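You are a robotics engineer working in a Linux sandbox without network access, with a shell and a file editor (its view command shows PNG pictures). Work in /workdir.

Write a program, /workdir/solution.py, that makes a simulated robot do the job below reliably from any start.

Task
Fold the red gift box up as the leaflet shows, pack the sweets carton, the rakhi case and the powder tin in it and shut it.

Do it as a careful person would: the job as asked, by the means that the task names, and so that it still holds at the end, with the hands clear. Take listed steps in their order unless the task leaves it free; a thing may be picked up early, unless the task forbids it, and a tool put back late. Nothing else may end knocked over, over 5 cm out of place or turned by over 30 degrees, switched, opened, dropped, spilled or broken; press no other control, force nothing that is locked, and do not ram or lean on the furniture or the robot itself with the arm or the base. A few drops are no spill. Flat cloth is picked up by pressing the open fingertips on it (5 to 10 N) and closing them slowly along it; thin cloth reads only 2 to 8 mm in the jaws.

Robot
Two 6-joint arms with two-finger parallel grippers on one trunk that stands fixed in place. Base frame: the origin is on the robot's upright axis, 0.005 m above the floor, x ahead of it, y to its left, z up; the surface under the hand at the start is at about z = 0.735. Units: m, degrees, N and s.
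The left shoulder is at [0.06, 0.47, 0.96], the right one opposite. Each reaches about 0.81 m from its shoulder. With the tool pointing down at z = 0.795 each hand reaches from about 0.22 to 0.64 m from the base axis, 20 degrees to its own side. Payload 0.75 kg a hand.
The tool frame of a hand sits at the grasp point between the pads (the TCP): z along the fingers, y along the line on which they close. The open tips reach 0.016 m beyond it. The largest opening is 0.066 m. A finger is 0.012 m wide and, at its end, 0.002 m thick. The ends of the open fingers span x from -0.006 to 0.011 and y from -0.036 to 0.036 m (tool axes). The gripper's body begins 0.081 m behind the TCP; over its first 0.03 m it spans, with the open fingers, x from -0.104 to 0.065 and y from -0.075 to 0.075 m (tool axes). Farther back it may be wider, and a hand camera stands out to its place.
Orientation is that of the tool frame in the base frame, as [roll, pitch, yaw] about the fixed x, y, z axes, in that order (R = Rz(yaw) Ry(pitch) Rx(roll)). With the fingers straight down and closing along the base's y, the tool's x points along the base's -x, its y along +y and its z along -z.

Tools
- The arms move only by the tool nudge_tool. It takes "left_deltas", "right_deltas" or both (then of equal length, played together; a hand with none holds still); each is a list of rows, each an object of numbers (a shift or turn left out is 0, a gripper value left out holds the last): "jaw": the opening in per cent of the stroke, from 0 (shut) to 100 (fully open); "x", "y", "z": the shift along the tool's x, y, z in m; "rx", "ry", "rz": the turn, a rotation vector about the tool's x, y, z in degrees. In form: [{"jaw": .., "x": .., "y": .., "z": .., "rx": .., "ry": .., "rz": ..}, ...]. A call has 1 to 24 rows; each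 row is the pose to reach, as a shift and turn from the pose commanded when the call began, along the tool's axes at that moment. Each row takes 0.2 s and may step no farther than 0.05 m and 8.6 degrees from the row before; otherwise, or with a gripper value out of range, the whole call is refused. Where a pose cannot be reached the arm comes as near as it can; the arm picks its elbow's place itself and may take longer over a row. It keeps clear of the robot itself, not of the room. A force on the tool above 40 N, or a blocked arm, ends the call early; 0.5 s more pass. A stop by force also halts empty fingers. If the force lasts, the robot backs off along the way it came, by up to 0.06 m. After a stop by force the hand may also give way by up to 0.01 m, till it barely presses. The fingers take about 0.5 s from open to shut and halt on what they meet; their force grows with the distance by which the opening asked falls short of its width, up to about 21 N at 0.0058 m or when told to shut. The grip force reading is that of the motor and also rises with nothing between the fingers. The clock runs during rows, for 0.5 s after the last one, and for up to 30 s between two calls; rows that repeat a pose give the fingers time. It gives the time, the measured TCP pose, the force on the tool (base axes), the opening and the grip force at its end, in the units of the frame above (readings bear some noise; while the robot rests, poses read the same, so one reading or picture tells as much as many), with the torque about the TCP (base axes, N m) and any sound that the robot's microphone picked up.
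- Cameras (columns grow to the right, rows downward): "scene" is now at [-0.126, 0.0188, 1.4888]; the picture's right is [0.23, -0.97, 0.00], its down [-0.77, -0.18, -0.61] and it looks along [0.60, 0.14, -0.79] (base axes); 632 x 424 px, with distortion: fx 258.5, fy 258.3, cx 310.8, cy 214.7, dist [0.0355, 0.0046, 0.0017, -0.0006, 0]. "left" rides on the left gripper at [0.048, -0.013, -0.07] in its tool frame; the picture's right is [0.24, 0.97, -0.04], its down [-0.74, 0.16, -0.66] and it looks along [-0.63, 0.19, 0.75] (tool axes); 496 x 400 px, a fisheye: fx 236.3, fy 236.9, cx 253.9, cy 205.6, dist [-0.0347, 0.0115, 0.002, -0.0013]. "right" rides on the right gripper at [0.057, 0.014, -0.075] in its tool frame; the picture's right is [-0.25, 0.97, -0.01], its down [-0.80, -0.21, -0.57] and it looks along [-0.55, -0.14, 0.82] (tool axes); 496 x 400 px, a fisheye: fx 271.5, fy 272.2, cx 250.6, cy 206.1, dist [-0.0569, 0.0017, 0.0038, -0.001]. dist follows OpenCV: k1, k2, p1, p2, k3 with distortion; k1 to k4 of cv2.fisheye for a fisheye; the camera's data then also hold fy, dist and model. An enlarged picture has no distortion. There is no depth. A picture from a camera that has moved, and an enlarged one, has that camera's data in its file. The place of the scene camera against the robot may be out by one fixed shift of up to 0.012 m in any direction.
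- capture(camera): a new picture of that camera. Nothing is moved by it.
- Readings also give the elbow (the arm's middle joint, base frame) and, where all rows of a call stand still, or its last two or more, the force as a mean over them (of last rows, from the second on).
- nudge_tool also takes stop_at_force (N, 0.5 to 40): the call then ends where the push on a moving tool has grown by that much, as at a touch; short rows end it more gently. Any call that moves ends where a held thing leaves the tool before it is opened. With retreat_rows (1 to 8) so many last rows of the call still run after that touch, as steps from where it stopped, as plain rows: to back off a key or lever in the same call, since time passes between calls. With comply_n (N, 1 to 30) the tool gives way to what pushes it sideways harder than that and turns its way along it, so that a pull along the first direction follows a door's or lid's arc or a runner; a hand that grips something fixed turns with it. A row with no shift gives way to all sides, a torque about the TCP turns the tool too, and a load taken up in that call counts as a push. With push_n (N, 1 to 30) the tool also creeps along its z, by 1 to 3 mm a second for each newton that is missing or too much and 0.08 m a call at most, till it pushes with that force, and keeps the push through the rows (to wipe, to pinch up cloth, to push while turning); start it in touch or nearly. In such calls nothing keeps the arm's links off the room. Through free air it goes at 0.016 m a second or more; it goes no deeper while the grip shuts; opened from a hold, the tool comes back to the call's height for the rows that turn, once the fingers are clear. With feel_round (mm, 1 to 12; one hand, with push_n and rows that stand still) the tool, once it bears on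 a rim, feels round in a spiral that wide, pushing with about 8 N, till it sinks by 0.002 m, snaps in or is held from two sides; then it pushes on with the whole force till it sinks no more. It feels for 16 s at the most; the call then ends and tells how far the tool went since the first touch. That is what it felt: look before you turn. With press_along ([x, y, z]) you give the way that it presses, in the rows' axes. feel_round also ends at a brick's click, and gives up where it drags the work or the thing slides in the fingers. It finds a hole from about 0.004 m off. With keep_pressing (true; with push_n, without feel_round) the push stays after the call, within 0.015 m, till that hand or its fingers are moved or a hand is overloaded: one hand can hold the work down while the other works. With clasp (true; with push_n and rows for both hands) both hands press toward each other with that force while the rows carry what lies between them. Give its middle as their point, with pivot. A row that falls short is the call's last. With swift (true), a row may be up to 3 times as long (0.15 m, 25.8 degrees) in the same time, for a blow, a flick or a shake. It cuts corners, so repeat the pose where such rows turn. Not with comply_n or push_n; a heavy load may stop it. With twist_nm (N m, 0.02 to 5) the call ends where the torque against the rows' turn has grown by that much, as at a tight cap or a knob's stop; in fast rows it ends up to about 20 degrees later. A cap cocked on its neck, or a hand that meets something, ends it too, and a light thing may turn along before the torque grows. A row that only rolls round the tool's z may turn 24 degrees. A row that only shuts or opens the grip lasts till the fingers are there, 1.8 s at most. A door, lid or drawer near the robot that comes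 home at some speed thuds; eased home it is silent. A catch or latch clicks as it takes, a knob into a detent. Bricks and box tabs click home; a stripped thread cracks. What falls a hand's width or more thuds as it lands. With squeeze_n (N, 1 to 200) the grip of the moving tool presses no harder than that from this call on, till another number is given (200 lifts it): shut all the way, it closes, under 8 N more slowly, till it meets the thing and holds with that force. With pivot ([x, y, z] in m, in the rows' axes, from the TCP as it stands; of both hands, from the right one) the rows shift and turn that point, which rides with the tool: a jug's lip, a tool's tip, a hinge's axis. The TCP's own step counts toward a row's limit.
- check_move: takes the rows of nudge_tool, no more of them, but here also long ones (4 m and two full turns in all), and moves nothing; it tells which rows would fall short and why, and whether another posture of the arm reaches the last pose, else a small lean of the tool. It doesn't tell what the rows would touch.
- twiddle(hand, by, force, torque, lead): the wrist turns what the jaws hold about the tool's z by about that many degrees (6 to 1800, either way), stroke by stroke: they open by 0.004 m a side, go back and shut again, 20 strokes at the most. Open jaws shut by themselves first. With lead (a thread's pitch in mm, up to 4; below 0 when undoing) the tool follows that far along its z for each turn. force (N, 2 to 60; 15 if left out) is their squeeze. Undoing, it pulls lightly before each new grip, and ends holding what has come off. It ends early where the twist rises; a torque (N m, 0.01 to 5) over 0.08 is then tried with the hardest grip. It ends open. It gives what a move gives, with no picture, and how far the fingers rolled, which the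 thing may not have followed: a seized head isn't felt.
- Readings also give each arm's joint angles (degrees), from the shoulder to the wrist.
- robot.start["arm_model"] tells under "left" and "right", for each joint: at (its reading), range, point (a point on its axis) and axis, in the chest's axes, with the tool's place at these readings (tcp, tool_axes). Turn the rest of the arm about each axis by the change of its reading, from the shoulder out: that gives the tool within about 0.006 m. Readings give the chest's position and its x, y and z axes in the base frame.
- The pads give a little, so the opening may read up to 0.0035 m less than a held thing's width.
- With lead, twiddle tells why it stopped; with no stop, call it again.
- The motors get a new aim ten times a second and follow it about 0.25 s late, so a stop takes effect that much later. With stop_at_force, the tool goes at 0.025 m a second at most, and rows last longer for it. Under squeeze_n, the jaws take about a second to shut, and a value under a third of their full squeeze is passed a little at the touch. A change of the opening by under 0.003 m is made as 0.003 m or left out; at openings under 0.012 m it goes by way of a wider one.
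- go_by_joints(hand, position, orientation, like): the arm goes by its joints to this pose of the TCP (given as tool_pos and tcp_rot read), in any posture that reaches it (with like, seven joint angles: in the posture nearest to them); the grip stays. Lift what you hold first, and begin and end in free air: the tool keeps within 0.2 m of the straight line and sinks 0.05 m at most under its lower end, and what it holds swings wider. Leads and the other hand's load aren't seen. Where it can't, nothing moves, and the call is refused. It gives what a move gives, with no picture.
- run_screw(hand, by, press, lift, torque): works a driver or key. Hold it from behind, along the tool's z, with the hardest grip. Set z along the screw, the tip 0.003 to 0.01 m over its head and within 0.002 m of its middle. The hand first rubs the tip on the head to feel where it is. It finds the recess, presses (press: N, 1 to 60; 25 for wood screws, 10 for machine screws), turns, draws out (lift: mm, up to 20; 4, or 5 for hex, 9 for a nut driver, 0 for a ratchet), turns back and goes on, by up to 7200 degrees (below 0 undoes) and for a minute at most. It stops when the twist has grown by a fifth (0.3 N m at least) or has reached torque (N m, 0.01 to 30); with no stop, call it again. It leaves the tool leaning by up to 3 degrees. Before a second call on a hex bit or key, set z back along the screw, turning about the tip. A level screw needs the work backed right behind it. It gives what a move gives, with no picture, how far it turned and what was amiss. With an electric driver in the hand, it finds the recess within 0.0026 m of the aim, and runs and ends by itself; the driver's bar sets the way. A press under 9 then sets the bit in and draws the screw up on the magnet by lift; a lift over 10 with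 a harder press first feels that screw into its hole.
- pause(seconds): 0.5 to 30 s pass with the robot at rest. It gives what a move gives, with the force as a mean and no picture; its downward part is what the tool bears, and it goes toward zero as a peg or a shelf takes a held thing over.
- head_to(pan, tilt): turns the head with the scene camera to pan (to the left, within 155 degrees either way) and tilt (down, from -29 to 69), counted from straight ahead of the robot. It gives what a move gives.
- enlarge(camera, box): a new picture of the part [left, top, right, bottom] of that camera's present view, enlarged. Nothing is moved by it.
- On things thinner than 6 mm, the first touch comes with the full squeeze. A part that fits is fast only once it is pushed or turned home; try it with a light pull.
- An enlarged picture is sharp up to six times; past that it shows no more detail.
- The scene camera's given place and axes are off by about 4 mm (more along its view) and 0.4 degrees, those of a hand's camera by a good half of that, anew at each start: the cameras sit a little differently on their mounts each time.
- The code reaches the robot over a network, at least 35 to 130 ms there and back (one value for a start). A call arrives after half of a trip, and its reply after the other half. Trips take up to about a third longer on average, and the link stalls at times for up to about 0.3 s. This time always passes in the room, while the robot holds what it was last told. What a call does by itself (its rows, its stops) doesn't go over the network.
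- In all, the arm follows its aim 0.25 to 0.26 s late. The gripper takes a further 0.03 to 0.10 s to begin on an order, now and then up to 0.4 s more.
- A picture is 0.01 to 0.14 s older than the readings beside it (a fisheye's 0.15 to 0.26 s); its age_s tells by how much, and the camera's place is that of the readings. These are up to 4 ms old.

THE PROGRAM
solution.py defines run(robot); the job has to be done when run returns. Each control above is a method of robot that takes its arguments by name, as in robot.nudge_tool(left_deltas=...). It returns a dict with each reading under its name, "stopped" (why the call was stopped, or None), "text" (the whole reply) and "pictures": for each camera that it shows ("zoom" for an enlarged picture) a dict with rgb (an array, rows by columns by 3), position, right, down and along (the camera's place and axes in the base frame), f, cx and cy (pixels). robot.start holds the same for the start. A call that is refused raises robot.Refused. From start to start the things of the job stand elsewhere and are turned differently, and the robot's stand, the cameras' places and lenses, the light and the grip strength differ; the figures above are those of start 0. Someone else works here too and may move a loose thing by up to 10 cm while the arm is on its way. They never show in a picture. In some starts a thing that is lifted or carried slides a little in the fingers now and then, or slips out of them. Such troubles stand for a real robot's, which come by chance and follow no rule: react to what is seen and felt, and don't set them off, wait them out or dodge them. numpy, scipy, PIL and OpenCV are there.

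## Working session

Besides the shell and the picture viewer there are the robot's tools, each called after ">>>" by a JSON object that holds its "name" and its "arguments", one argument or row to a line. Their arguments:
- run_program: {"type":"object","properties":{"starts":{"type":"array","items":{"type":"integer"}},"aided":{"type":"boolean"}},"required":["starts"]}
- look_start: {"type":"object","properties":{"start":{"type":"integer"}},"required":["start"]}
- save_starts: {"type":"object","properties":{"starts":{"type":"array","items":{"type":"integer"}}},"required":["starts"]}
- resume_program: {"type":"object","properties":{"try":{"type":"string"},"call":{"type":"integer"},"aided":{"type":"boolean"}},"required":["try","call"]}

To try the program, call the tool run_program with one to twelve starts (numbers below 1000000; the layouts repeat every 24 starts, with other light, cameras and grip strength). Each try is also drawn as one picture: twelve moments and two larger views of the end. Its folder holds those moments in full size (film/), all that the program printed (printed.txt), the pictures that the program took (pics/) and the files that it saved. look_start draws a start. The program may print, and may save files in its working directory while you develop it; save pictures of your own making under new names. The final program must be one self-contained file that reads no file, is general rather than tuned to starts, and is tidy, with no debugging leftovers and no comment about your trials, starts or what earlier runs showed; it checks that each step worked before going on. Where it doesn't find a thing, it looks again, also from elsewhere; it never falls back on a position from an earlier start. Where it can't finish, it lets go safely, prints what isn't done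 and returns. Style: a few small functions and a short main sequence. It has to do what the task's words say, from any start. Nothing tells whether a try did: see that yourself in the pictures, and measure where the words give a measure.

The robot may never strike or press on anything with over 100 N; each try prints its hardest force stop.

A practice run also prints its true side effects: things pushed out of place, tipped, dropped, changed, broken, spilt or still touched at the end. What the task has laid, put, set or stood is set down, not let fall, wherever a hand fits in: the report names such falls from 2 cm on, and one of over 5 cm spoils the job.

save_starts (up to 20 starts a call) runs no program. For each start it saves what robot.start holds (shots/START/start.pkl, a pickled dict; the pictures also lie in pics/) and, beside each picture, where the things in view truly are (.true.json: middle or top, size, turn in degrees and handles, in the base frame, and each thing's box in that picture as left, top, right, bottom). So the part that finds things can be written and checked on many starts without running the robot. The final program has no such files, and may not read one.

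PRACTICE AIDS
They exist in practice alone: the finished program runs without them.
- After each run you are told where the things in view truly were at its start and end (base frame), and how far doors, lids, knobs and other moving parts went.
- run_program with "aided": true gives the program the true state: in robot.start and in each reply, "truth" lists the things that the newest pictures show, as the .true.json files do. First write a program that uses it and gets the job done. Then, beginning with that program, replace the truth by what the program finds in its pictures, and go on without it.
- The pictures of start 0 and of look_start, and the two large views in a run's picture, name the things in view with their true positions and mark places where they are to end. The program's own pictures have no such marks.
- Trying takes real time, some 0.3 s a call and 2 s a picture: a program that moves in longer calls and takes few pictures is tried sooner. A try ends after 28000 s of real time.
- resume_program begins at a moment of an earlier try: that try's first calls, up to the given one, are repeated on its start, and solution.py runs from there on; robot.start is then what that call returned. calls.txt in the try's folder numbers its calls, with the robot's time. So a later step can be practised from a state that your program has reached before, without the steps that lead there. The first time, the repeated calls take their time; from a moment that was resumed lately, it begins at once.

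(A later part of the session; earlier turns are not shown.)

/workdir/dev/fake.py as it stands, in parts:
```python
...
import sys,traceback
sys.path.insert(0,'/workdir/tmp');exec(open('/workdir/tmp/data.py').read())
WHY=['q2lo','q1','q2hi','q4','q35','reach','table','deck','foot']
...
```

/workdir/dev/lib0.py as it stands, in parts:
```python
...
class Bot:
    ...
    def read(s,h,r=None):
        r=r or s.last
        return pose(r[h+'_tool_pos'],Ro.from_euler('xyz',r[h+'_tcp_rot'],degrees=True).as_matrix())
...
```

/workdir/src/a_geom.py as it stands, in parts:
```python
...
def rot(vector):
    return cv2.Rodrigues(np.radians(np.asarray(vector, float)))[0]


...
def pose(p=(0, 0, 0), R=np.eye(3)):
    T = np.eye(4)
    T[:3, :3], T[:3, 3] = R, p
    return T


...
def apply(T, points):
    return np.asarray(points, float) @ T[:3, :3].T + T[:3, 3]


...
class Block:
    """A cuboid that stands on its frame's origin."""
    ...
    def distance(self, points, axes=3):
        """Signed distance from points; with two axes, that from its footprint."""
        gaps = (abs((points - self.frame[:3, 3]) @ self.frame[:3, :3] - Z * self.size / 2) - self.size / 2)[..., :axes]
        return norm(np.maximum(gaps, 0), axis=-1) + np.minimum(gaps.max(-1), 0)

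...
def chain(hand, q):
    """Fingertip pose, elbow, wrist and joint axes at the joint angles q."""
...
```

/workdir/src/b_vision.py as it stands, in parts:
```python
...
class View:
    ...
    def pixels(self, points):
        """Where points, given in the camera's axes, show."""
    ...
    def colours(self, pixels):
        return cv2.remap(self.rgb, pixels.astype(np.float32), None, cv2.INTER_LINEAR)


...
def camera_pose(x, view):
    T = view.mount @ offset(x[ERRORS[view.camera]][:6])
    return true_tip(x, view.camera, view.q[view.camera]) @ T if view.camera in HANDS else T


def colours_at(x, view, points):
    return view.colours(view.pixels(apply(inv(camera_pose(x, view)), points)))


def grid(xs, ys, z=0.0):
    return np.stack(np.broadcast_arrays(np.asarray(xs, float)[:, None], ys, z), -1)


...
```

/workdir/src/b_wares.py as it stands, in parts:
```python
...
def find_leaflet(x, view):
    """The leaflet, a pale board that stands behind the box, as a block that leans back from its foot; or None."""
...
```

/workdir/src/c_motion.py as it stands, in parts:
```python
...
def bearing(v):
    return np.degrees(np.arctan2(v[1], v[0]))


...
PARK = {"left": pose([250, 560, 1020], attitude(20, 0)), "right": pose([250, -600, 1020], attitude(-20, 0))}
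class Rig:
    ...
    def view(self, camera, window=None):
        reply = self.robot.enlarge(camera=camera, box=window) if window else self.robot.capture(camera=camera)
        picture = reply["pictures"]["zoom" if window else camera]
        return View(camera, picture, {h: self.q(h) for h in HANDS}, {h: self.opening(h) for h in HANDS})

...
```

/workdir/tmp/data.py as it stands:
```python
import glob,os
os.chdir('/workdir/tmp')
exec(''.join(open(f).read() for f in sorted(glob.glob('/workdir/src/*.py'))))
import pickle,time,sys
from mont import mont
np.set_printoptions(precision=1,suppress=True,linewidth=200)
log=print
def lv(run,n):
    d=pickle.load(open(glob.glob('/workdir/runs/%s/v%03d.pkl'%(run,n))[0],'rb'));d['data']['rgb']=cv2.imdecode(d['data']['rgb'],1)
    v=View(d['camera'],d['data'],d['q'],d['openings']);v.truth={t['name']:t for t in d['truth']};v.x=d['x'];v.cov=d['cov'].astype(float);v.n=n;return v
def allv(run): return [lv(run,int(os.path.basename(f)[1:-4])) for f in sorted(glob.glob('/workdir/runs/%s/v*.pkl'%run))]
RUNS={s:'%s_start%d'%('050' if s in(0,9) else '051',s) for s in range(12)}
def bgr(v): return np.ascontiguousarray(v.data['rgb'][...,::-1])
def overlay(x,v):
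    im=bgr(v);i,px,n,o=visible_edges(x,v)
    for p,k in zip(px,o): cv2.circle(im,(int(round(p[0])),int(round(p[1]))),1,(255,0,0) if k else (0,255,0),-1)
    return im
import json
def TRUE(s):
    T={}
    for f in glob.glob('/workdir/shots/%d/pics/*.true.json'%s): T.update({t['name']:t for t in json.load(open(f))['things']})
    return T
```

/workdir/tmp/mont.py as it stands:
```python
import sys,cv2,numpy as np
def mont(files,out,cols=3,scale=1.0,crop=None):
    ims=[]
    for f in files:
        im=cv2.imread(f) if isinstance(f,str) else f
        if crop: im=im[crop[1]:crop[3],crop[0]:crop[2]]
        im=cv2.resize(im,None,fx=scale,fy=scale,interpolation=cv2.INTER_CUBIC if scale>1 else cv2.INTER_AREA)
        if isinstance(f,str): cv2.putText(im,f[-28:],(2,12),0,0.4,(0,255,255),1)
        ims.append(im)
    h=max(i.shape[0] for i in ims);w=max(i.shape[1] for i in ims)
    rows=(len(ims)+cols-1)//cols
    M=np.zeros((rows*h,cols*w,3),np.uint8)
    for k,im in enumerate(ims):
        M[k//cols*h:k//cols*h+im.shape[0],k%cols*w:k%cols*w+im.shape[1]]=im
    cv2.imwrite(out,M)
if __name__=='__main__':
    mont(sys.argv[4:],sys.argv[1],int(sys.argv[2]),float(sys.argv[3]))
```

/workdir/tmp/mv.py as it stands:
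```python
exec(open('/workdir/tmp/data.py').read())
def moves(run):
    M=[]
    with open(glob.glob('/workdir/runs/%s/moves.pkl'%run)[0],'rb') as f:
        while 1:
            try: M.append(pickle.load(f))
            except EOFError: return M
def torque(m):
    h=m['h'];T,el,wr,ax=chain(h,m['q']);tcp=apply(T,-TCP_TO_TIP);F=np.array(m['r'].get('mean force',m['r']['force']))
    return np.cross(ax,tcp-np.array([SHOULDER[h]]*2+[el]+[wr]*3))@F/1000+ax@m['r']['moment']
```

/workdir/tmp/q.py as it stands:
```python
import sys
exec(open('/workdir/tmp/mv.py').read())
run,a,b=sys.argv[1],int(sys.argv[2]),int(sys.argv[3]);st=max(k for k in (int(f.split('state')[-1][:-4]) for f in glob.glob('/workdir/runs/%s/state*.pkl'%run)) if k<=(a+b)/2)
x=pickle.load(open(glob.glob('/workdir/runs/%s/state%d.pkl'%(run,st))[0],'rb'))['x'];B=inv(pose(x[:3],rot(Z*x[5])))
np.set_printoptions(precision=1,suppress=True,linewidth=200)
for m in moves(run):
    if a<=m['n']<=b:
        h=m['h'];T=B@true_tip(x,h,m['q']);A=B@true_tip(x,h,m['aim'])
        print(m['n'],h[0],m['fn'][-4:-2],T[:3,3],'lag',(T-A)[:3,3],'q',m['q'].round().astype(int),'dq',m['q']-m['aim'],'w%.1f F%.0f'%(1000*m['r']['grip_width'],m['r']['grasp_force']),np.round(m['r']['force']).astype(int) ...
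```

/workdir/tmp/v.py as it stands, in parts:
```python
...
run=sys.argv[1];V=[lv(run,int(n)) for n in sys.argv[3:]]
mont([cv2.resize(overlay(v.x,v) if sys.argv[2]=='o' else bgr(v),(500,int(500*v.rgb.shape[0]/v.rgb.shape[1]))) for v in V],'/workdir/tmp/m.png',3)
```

```bash
cd /workdir && cat >> src/b_wares.py <<'E'

def find_wall(x, view):
    """The wall along the table's right edge, as a block that begins where the table's colour ends."""
    def frame(y, turn):
        return pose((650, y, x[2]), rot(Z * turn))

    def contrast(edge):
        rgb = colours_at(x, view, apply(frame(*edge), grid(range(-150, 200, 8), [100, 12, -12])))
        light = np.log(rgb[(rgb.max(2) > 60).all(1)] + 10)
        steps = norm(np.diff(light - 0.7 * light.mean(2, keepdims=True), axis=1), axis=2)
        return np.median(steps[:, 1] - steps[:, 0]) if len(steps) > 15 else 0

    edge = max(product(range(-1200, -600, 8), range(-36, 37, 2)), key=contrast)
    return Block(frame(*edge) @ pose((0, -250, -100)), (2000, 500, 2000))

E
cat > tmp/t.py <<'E'
exec(open('/workdir/tmp/data.py').read())
ims=[]
for s in range(12):
    fs=sorted(glob.glob('/workdir/runs/%s/v*.pkl'%RUNS[s]));v=lv(RUNS[s],int(fs[0][-7:-4]));x=lv(RUNS[s],int(fs[-1][-7:-4])).x
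    im=bgr(v);t=time.time();W=find_wall(x,v);L=find_leaflet(x,v)
    e=apply(W.frame,(0,250,100));print(s,e,round(bearing(W.frame[:3,0])),'leaflet',round(bearing(L.frame[:3,1])-90),'box',round(x[5]),'dist to leaflet',W.distance(L.frame[:3,3]).round(),'to box',W.distance(x[:3]).round(),'park',W.distance(PARK['right'][:3,3]).round(),'%.2f'%(time.time()-t))
    p=v.pixels(apply(inv(camera_pose(x,v))@W.frame,[(xx,250,100) for xx in range(-300,301,100)]))
    for a in p: cv2.circle(im,tuple(int(k) for k in a),2,(0,0,255),-1)
    cv2.putText(im,str(s),(340,60),0,1,(0,255,255),2);ims.append(im[30:300,332:])
cv2.imwrite('/workdir/tmp/m.png',np.vstack([np.hstack(ims[i:i+4]) for i in range(0,12,4)]))
E
python3 tmp/t.py
```

```text
0 [  650.  -1032.    736.3] -36 leaflet 15 box 10 dist to leaflet 675.0 to box 565.0 park 114.0 0.57
1 [ 650. -768.  743.] 2 leaflet 2 box -30 dist to leaflet 652.0 to box 702.0 park 182.0 0.56
2 [ 650. -928.  748.] -10 leaflet -9 box -21 dist to leaflet 699.0 to box 725.0 park 254.0 0.55
3 [ 650.  -960.   749.1] -4 leaflet -6 box 13 dist to leaflet 751.0 to box 711.0 park 331.0 0.55
4 [ 650.  -888.   745.8] -2 leaflet -4 box 4 dist to leaflet 658.0 to box 709.0 park 274.0 0.54
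5 [ 650.  -792.   741.2] 14 leaflet 4 box 20 dist to leaflet 681.0 to box 720.0 park 283.0 0.57
6 [ 650.  -976.   733.8] -14 leaflet -14 box -42 dist to leaflet 717.0 to box 676.0 park 268.0 0.58
7 [ 650.  -640.   740.3] -30 leaflet -6 box 15 dist to leaflet 209.0 to box 151.0 park -165.0 0.58
8 [  650.  -1008.    746.1] -36 leaflet -27 box -14 dist to leaflet 609.0 to box 505.0 park 95.0 0.60
9 [  650.  -1072.    744.1] -14 leaflet -14 box -12 dist to leaflet 715.0 to box 634.0 park 361.0 0.61
10 [  650.  -1024.    745.9] -36 leaflet -18 box -11 dist to leaflet 805.0 to box 572.0 park 108.0 0.64
11 [ 650.  -992.   742.3] -6 leaflet -4 box -6 dist to leaflet 682.0 to box 710.0 park 348.0 0.62
```

View /workdir/tmp/m.png

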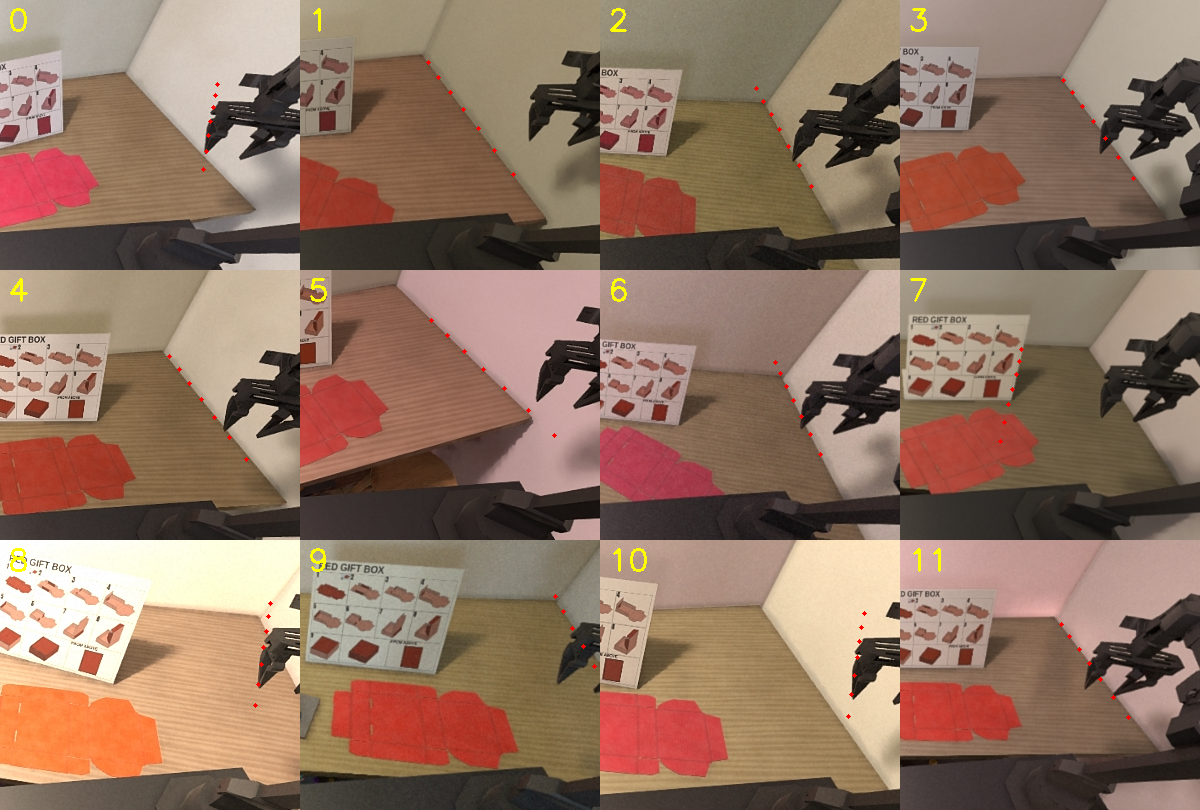

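```bash
cd /workdir && python3 - <<'E'
s=open('src/b_wares.py').read();s=s[:s.index('def find_wall')]
s+='''def find_wall(x, view):
    """The wall along the table's right edge, as a block: it begins at the line that best parts two even surfaces."""
    def frame(y, turn):
        return pose(x[:3], rot(Z * turn)) @ pose(Y * y)

    def contrast(edge):
        points = apply(frame(*edge), grid(range(0, 500, 10), [60, 10, -10, -40]))
        pixels = view.pixels(apply(inv(camera_pose(x, view)), points))
        light = np.log(view.colours(pixels) + 10)
        steps = norm(np.diff(light - 0.7 * light.mean(2, keepdims=True), axis=1), axis=2)
        shown = cv2.remap(bright, pixels.astype(np.float32), None, cv2.INTER_NEAREST).all(1)
        return np.tanh(steps @ [-15, 15, -15])[shown].sum()

    bright = cv2.erode(np.uint8(view.rgb.max(2) > 60), np.ones((9, 9)))
    edge = max(product(range(-900, -480, 6), range(-30, 31, 2)), key=contrast)
    return Block(frame(*edge) @ pose((0, -250, -100)), (2000, 500, 2000))

'''
open('src/b_wares.py','w').write(s)
E
sed -i 's/range(-300,301,100)/range(0,501,100)/' tmp/t.py; python3 tmp/t.py
```

```text
0 [ 467.3 -895.3  736.3] 6 leaflet 15 box 10 dist to leaflet 680.0 to box 756.0 park 316.0 0.51
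1 [ 387.  -777.4  743. ] 2 leaflet 2 box -30 dist to leaflet 652.0 to box 702.0 park 182.0 0.52
2 [ 263.2 -860.3  748. ] -10 leaflet -9 box -21 dist to leaflet 699.0 to box 726.0 park 254.0 0.51
3 [ 349.3 -953.1  749.1] -2 leaflet -6 box 13 dist to leaflet 754.0 to box 726.0 park 349.0 0.51
4 [ 358.1 -888.6  745.8] 0 leaflet -4 box 4 dist to leaflet 659.0 to box 720.0 park 289.0 0.51
5 [ 631.4 -796.6  741.2] 14 leaflet 4 box 20 dist to leaflet 681.0 to box 720.0 park 283.0 0.51
6 [ 241.1 -881.7  733.8] -12 leaflet -14 box -42 dist to leaflet 716.0 to box 684.0 park 277.0 0.51
7 [  268.5 -1003.5   740.3] -8 leaflet -6 box 15 dist to leaflet 648.0 to box 708.0 park 397.0 0.52
8 [  331.8 -1052.4   746.1] -4 leaflet -27 box -14 dist to leaflet 800.0 to box 858.0 park 446.0 0.51
9 [  403.4 -1119.1   744.1] 0 leaflet -14 box -12 dist to leaflet 780.0 to box 762.0 park 519.0 0.52
10 [ 397.8 -810.1  745.9] -2 leaflet -18 box -11 dist to leaflet 761.0 to box 660.0 park 205.0 0.52
11 [ 402.5 -975.8  742.3] -4 leaflet -4 box -6 dist to leaflet 682.0 to box 720.0 park 364.0 0.52
```

View /workdir/tmp/m.png

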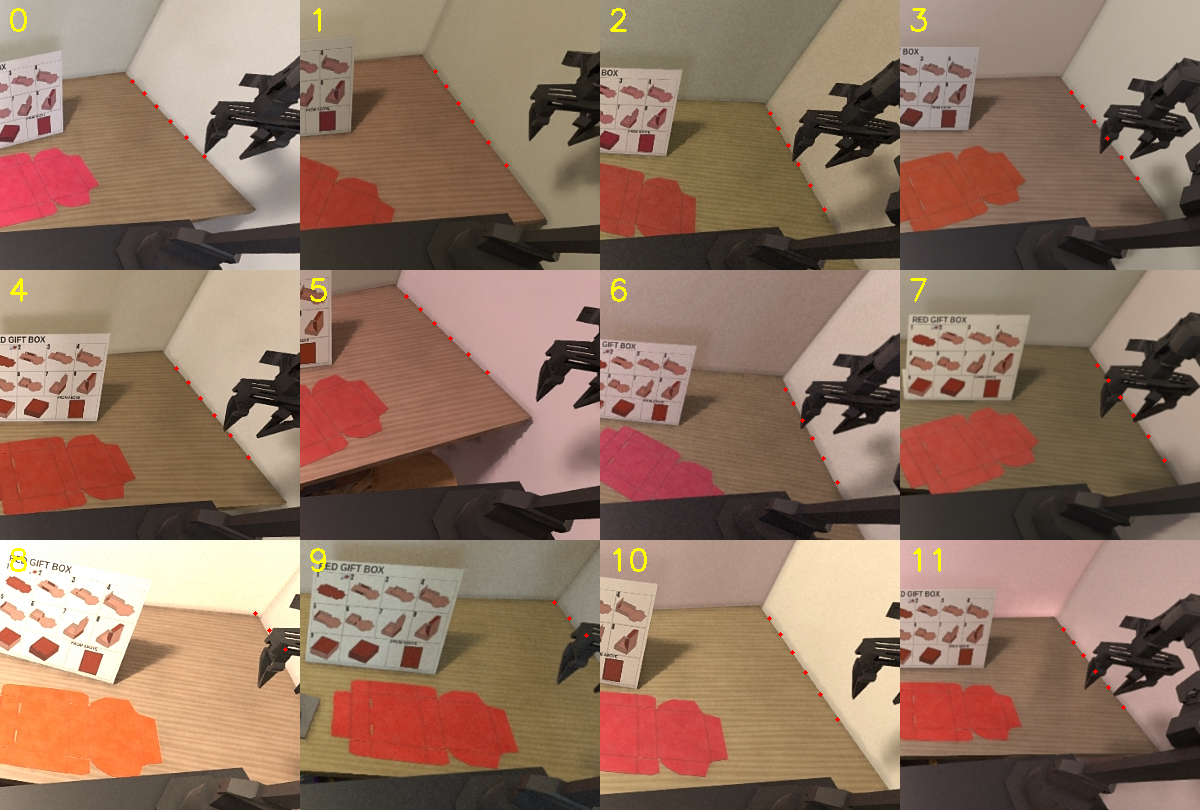

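```bash
cd /workdir && cat src/g_pack.py; cat dev/fake.py dry; python3 tmp/q.py 082_start4 630 645 | grep tuck;  python3 tmp/q.py 082_start3 615 630 | grep tuck; ls runs | grep -E "^07[89]|^080"
```

```text
# ---------------------------------------------------------------- packing

SLOTS = {"sweets carton": (0, -34, CARD), "rakhi case": (-30, 29, CARD), "powder tin": (36, 28, CARD)}
FINGER_GAP = 4
GENTLE = 15
EASY = 10000


def obstacles(rig, name):
    """The box's standing panels and the other gifts, as blocks."""
    panels = [Block(T @ pose((corners.min(0) + corners.max(0)) / 2), np.ptp(corners, axis=0))
              for T, (parent, corners) in zip(rig.belief.frames.values(), PANELS.values()) if parent]
    return panels + [rig.blocks[other] for other in GIFTS if other != name]


def turns(name):
    return [pose(R=rot(Z * angle)) for angle in range(0, 360, GIFTS[name].symmetry or 45)]


def holds(rig, name, frame):
    """For each hand and lean, the roomiest pose that holds a gift at a place: its cramp, and the pose."""
    blocks, opening, best = obstacles(rig, name), min(66, rig.blocks[name].size[1] + 2 * FINGER_GAP), {}
    for hand, lean in product(HANDS, (0, 12, -12, 25, -25, 40, -40)):
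        options = []
        for turn in turns(name):
            T = frame @ turn @ pose(Z * (4 + abs(lean) / 15), attitude(0, lean))
            centres, radii = arm_balls(hand, joints(hand, T), opening)
            room = min((block.distance(centres) - radii).min() for block in blocks)
            options.append((rig.cramp(hand, [T, raised(T, 65)]) + shortfall(3 * room + 8) + 20 * abs(lean), T))
        best[hand, lean] = min(options, key=lambda option: option[0])
    return best


def transfer(starts, ends):
    """The best hold to carry a gift with from one place to another: cramp, hand and the poses at both."""
    key = min(starts, key=lambda key: starts[key][0] + ends[key][0])
    return starts[key][0] + ends[key][0], key[0], starts[key][1], ends[key][1]


def free_places(rig, name):
    """Some places for a gift, wholly on the board or wholly on the table, that are in easy reach of both hands."""
    size, board, places = rig.blocks[name].size, rig.blocks["board"], []
    blocks = obstacles(rig, name) + [rig.blocks["leaflet"]]
    rim = outline(GIFTS["rakhi case"], size)[0][::4]
    for point, yaw in product(grid(range(260, 560, 20), np.arange(-220, 200, 20)).reshape(-1, 3), range(0, GIFTS[name].symmetry or 1, 45)):
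        frame = pose(ground(rig, point, name), rot(Z * yaw))
        points = apply(frame, rim)
        edge = board.distance(points, 2)
        if (edge.max() < 0 or edge.min() > 14) and rig.on_table(points[::4]) > 0:
            room = min(block.distance(points + 12 * Z).min() for block in blocks)
            stretch = max(norm((point - SHOULDER[hand])[:2]) - reach for hand, reach in (("right", 540), ("left", 620)))
            places += [(max(stretch, 0) - 3 * min(room, 35), frame)] * bool(room > 12)
    chosen = []
    for _, frame in sorted(places, key=lambda place: place[0]):
        if all(norm((frame - other)[:3, 3]) + norm(rotvec(inv(frame) @ other)) > 50 for other in chosen):
            chosen.append(frame)
    return chosen[:6]


def plan_transfer(rig, name):
    """The next move of a gift, straight into its slot if that is easy, else to a place from which it is, and its cramp."""
    starts, ends = holds(rig, name, rig.blocks[name].frame), holds(rig, name, rig.belief.box @ pose(SLOTS[name]))
    plans = [transfer(starts, ends)]
    if plans[0][0] > min(cramp for cramp, _ in ends.values()) + 4000:
        for between in (holds(rig, name, frame) for frame in free_places(rig, name)):
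            cramp, *move = transfer(starts, between)
            plans.append((cramp + transfer(between, ends)[0] + 2500, *move))
    cramp, *move = min(plans, key=lambda plan: plan[0])
    return cramp, name, *move


def carry(rig, name, hand, end):
    """Carry a gift to a pose of the hand, no higher than it has to be to pass over what lies on the way."""
    start, radius = rig.aimed(hand), norm(rig.blocks[name].size[:2]) / 2 + 25
    path, edges = rig.across(hand, start, end, 20), edges_in_space(rig.belief.x)[0]
    walls = edges[edges[:, 2] < rig.belief.x[2] + WALL + 5]
    for T in path:
        T[2, 3] = walls[norm(walls[:, :2] - T[:2, 3], axis=1) < radius, 2].max(initial=rig.belief.x[2] + 28) + 19
    rig.move(hand, *path, step=21)
    rig.settle(hand, 1.2)
    rig.move(hand, raised(end, 8), step=12)
    rig.move(hand, raised(end, -1), step=3)


def move_gift(rig, name, hand, start, end):
    """Pick a gift up, after a close look at it, and set it down elsewhere."""
    seen = rig.blocks[name]
    rig.park(OTHER[hand])
    rig.travel(hand, raised(start @ pose(-50 * Z), 25), jaw=66, rest=2)
    require(sight(rig, name, rig.view(hand), seen.frame[:3, 3], 16), f"the {name} was moved")
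    frame = max((rig.blocks[name].frame @ turn for turn in turns(name)), key=lambda T: np.vdot(T[:3, :3], seen.frame[:3, :3]))
    frame[2, 3] = seen.frame[2, 3]
    start, width = frame @ inv(seen.frame) @ start, seen.size[1]
    rig.move(hand, raised(start, 24), jaw=min(66, width + 3 * FINGER_GAP))
    rig.settle(hand)
    now, share = refine(rig.belief.x, rig.view(hand), GIFTS[name], rig.blocks[name])
    require(share > 0.4 and norm((now.frame - frame)[:2, 3]) < 7, f"the {name} was moved")
    rig.move(hand, start, step=6)
    require(abs(rig.grip(hand, 0, GENTLE) - width) < 7, f"the fingers missed the {name}")
    try:
        carry(rig, name, hand, end)
    except Failed:
        if abs(rig.grip(hand, 0, GENTLE) - width) < 7:
            carry(rig, name, hand, start)
        raise
    rig.grip(hand, min(66, width + 2 * FINGER_GAP), GENTLE)
    rig.move(hand, raised(end, 70), step=15, rest=1)
    rig.blocks[name] = Block(end @ inv(start) @ frame, seen.size)


PACKING = Need("right", 66, [[pose(slot, attitude(0, 0)) for slot in SLOTS.values()]])


def in_slot(rig, name):
    return norm(apply(inv(rig.belief.box), rig.blocks[name].frame[:3, 3]) - SLOTS[name]) < 12


def find_again(rig, name):
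    """Find a gift from the head or, where something hides it, from a hand that passes from its last place to the box."""
    if find_gift(rig, name):
        return
    for roll, point in product((0, 80), np.linspace(rig.blocks[name].frame[:3, 3], rig.belief.x[:3], 3)):
        hand = nearer_hand(point)
        rig.park(OTHER[hand])
        rig.travel(hand, lookout(rig, hand, apply(inv(rig.belief.box), point + 130 * Z), 0, 0, roll), jaw=66, rest=2)
        if sight(rig, name, rig.view(hand), point, 90):
            return
    raise Failed(f"the {name} isn't in sight")


def draw_nearer(rig, name):
    """Reach over a gift with slanting fingers and draw it toward the nearer shoulder."""
    block = rig.blocks[name]
    middle = apply(block.frame, Z * (block.size[2] - 10))
    hand = nearer_hand(middle)
    out = unit((middle - SHOULDER[hand]) * [1, 1, 0])
    ahead = middle + np.outer(range(100), out)
    behind = ahead[block.distance(ahead) < 22][-1]
    path = [min((pose(behind - way * out, attitude(bearing(out), lean)) for lean in range(0, 56, 4)), key=lambda T: rig.cramp(hand, [T]))
            for way in (0, 45, 90)]
    rig.park(OTHER[hand])
    rig.travel(hand, raised(path[0], 30), jaw=28)
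    rig.settle(hand, 1.2)
    rig.move(hand, *path, step=6)
    rig.move(hand, pose(10 * out + 40 * Z) @ path[-1])


def easiest_move(rig, names):
    plans = []
    for name in names:
        if all(cramp > EASY for cramp, *_ in plans):
            find_again(rig, name)
            plans.append(plan_transfer(rig, name))
    return min(plans, key=lambda plan: plan[0])[1:]


def pack(rig):
    """Set the gifts down in their slots, by way of a place between the hands if need be."""
    waiting = [name for name in GIFTS if not in_slot(rig, name)]
    for _ in range(20):
        if not waiting:
            return
        rig.look()
        make_room(rig, PACKING)
        name, hand, start, end = easiest_move(rig, waiting)
        try:
            if min(rig.margins(hand, start)) < 0:
                draw_nearer(rig, name)
            else:
                move_gift(rig, name, hand, start, end)
        except Failed:
            let_go(rig)
        else:
            find_again(rig, name)
            if in_slot(rig, name):
                waiting.remove(name)
    raise Failed("the gifts aren't all in their places")
"""Dry run: a perfect robot without physics or pictures, to check reach and margins. usage: fake.py layouts..."""
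import sys,traceback
sys.path.insert(0,'/workdir/tmp');exec(open('/workdir/tmp/data.py').read())
WHY=['q2lo','q1','q2hi','q4','q35','reach','table','deck','foot']
def layout(s):
    f='/workdir/tmp/layout%d.pkl'%s
    if not os.path.exists(f):
        V=allv(RUNS[s]);x=V[-1].x;v=V[0];B={'leaflet':find_leaflet(x,v)}
        for n,k in GIFTS.items(): B[n]=refine(x,v,k,spot(x,v,k,np.array([500,0,x[2]+9]),450))[0]
        B['board']=spot(x,v,BOARD,B['rakhi case'].frame[:3,3]-9*Z,90)
        pickle.dump((x,{k:(b.frame,b.size) for k,b in B.items()}),open(f,'wb'))
    x,B=pickle.load(open(f,'rb'));return x,{k:Block(*b) for k,b in B.items()}
class Fake:
    class Refused(Exception): pass
    start=pickle.load(open('/workdir/shots/0/start.pkl','rb'))
def send(rig,hand,rows,**o):
    T=chain(hand,rig.aim[hand])[0]@pose(-TCP_TO_TIP);r=rig.reply
    r[hand+'_tool_pos']=T[:3,3]/1000;r[hand+'_tcp_rot']=Rotation.from_matrix(T[:3,:3]).as_euler('xyz',degrees=True)
    other=rig.other_arm(hand);m=[];names=[f.name for f in traceback.extract_stack()[2:-1] if f.name not in('follow','move','<lambda>')]
    for C,j in rows:
        if j is not None: r[hand+'_grip_width']=max(j,1.4,5*('pinch_inner_wall' in names),rig.blocks[rig.gift].size[1] if 'move_gift' in names else 0)/1000
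        q=joints(hand,C);q=q+sag_and_friction(hand,q,rig.push[hand])[0];T=true_tip(rig.belief.x,hand,q)
        m.append(min(zip(rig.margins(hand,T,rig.opening(hand),other),WHY+list(rig.blocks)+['arm'])))
        if 'travel' in names or 'move_gift' in names:
            c,rad=arm_balls(hand,joints(hand,T),rig.opening(hand));m.append((min((b.distance(c)-rad).min() for b in obstacles(rig,'')[:14])+4,'BOX'))
    if min(m)[0]<LIM:
        k=(hand[0],min(m)[1],'/'.join(names[-3:]));TIGHT[k]=min(TIGHT.get(k,99),round(min(m)[0]))
    rig.command[hand]=rows[-1][0];rig.t+=len(rows)*.2+.6;rig.heard='click click'*('latch' in names)
Rig.send=send;Rig.look=lambda *a,**k:1;Rig.wait=lambda r,s:setattr(r,'t',r.t+s);Rig.view=lambda *a,**k:None
Rig.home=lambda r,h:(r.restart(h,PARK[h]),r.aim.update({h:joints(h,PARK[h])}),r.send(h,[(PARK[h],None)]))
def calibrate(rig,hand):
    for p in LOOKOUTS[hand]: rig.travel(hand,lookout(rig,hand,*p),jaw=66,rest=2)
    rig.park(hand)
def sight(rig,name,view,point,reach): rig.gift=name;return norm(rig.blocks[name].frame[:3,3]-point)<reach
find_gift=lambda rig,n:setattr(rig,'gift',n) or [rig.park(h) for h in HANDS]
_refine=refine
def refine(x,v,k,b): return _refine(x,v,k,b) if v else (b,1)
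likeliest=lambda *a:[{}];evidence=lambda *a:0;Rig.overview=lambda r:None
_s,_mg=slide,move_gift
def slide(rig,goal,g): _s(rig,goal,g);OUT.append('%s>%s'%(traceback.extract_stack()[-3].name,rig.belief.x[[0,1,5]].round().astype(int)))
def move_gift(rig,n,h,a,b): _mg(rig,n,h,a,b);OUT.append('%s:%s%.0f%s'%(n[-4:],h[0],np.degrees(np.arccos(-a[2,2]*.99999)),'' if in_slot(rig,n) else b[:2,3].round().astype(int)))
LIM=0
_pt,_dn=plan_transfer,draw_nearer
def plan_transfer(rig,n):
    p=_pt(rig,n);OUT.append('(%s%.0f)'%(n[0],p[0]/1000));return p
def draw_nearer(rig,n):
    _dn(rig,n);b=rig.blocks[n];p=b.frame[:3,3];h=min(HANDS,key=lambda h:norm(p-SHOULDER[h]));p-=70*unit((p-SHOULDER[h])*[1,1,0]);OUT.append('DRAW')
def dry(tag,x,B):
    global TIGHT,OUT
    TIGHT={};OUT=[];rig=Rig(Fake());rig.reply=dict(rig.reply);rig.t=0;rig.belief.x=x;rig.blocks=B;t=time.time()
    rig.table=cv2.convexHull(np.float32(np.r_[edges_in_space(x)[0],B['board'].footprint(),B['leaflet'].footprint()][:,:2]))
    OUT.append(str(x[[0,1,5]].round().astype(int)))
    for h in HANDS: rig.home(h)
    calibrate(rig,'right')
    try:
        for w,step,_ in STEPS[1:]: step(rig)
    except Failed as e: OUT.append('FAILED %s'%e)
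    print(tag,*OUT,'t=%.0f cpu=%.0f'%(rig.t,time.time()-t));print('    ','; '.join('%s %s %s %d'%(*k,v) for k,v in TIGHT.items()),flush=True)
if __name__=='__main__':
    for s in sys.argv[1:]: dry(s,*layout(int(s)))
#!/bin/bash
cd /workdir; (OMP_NUM_THREADS=1 python3 dev/fake.py $1 > tmp/f1.txt 2>&1 &  OMP_NUM_THREADS=1 python3 dev/fake.py $2 > tmp/f2.txt 2>&1; wait); cat tmp/f1.txt tmp/f2.txt | sed 's/  */ /g;s/\[ /[/g'
630 r ['tuck', 'follow'] [  49.9 -260.3  158. ] lag [-0.1  1.4  1. ] q [-41  12 119  37  83 -50] dq [ 0.2 -0.1 -0.   0.   0.2  0.9] w57.7 F0 [ 1 -2  4]
634 r ['tuck', 'follow'] [50.1 37.6 79.2] lag [0.1 0.6 0.4] q [ 29  15 117  15  40  25] dq [ 0.1  0.  -0.1 -0.2  0.1  0.4] w57.7 F0 [10  6 -4]
636 l ['tuck', 'follow'] [-107.1  130.8  100.3] lag [-1.1 -0.2 -0.2] q [-75  38  79   9  26  77] dq [-0.2 -0.1  0.3  0.8 -0.4 -0.8] w0.0 F16 [  4 -14  -3]
638 r ['tuck', 'follow'] [50.2 40.9 53.4] lag [ 0.2  0.9 -0.1] q [ 36  23 109  -3  47  45] dq [ 0.1 -0.1  0.1 -0.2 -0.4  0.3] w57.7 F0 [-7 -7  4]
640 r ['tuck', 'withdraw'] [ 49.7  42.5 142.2] lag [-0.3  2.5 -1.3] q [ 37  13 103  -3  62  45] dq [ 0.4  0.2 -0.  -0.2 -0.4  0.8] w57.7 F0 [ 0  0 -7]
615 r ['tuck', 'follow'] [  49.2 -254.5  162.4] lag [-0.8 -1.3 -1.3] q [-38  16 111  39  88 -51] dq [-0.1  0.1 -0.1 -0.4 -0.   0.3] w57.9 F0 [ 2 -3  1]
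619 r ['tuck', 'follow'] [51.7 34.6 79.8] lag [ 1.7 -2.4  1.1] q [ 27  15 117  20  43  14] dq [-0.2 -0.3  0.1 -0.6 -0.1  0.3] w58.1 F0 [ 9  3 -2]
621 l ['tuck', 'follow'] [-105.2  131.7  102.2] lag [0.8 0.7 1.7] q [ -77   40   74   15   33 -119] dq [ 0.1 -0.2  0.1 -0.   0.1 -0.4] w0.0 F7 [  3 -16  -3]
623 r ['tuck', 'follow'] [52.1 40.4 54.9] lag [2.1 0.4 1.4] q [ 34  22 109   2  49  35] dq [-0.2 -0.  -0.3  0.1  0.1 -0.2] w57.9 F0 [-6 -5  2]
625 r ['tuck', 'withdraw'] [ 52.2  40.4 144.3] lag [2.2 0.4 0.8] q [ 34  12 103   1  64  35] dq [-0.1  0.1 -0.3 -0.2 -0.1  0.4] w57.9 F0 [ 2  0 -7]
078_start5
079_start7
080_start7
```

```bash
cd /workdir && for r in 079_start7 080_start7; do ls runs/$r/state* | tr '\n' ' ' | sed 's/runs[^ ]*state//g'; python3 - $r <<'E'
exec(open('/workdir/tmp/mv.py').read())
print([(m['n'],round(norm((chain(m['h'],m['q'])[0]-chain(m['h'],m['aim'])[0])[:3,3]))) for m in moves(sys.argv[1]) if m['h']=='right' and 'follow' in m['fn'] and ('tuck' in m['fn'] or 'run'==m['fn'][-4])])
E
done; ./lg 079_start7 | head -40 | cut -c1-150
```

```text
[(563, 2), (566, 1), (569, 3), (572, 1), (575, 7), (578, 19)]
551.pkl 555.pkl 562.pkl 564.pkl 572.pkl 575.pkl 582.pkl 588.pkl 598.pkl 608.pkl 611.pkl 621.pkl 626.pkl 633.pkl 637.pkl 641.pkl 648.pkl 652.pkl 654.pkl 656.pkl 658.pkl 662.pkl 667.pkl 670.pkl 679.pkl [(561, 1), (564, 61), (647, 1), (651, 9), (655, 3)]
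28.847760403063734 18.404485743392797 61.778286824037906
565 [29. 18. 62.] ? 15.8 60.4 83.7 84.5 ? ? (333, -272, 740, -7, 0) [-1.9 -0.8 0.7] [ 1. -1. 5.]
568 [54. 24. 67.] ? 25.7 62.6 83.7 84.5 ? ? (333, -272, 740, -7, 0) [-1. -1. 0.3] [ 8. -5. -2.]
571 [72. 32. 67.] ? 32.4 69.3 83.7 84.5 ? 89.0 (333, -272, 740, -7, 0) [-1.8 -0.1 -1.7] [-4. -1. 4.]
574 [82. 37. 67.] ? 35.2 66.3 83.7 84.5 90.5 ? (333, -272, 740, -7, 0) [-0.4 0.1 0.9] [-7. -1. 2.]
577 [89 42 75] ? 39.5 78.5 81.1 84.5 89.7 ? (336, -268, 740, -4, 0) [ 4.5 -1.5 5.1] [-13. -9. 15.]
 !! 578 stopped in row 3 (right hand) the force on the tool passed its limit at 40 N (the readings are from after the stop); the commanded pose is now
fail stopped in row 3 (right hand) the force on the tool passed its limit at 40 N (the readings are from after the stop); the commanded pose is now thls: cannot access 'runs/079_start7/state*': No such file or directory
```

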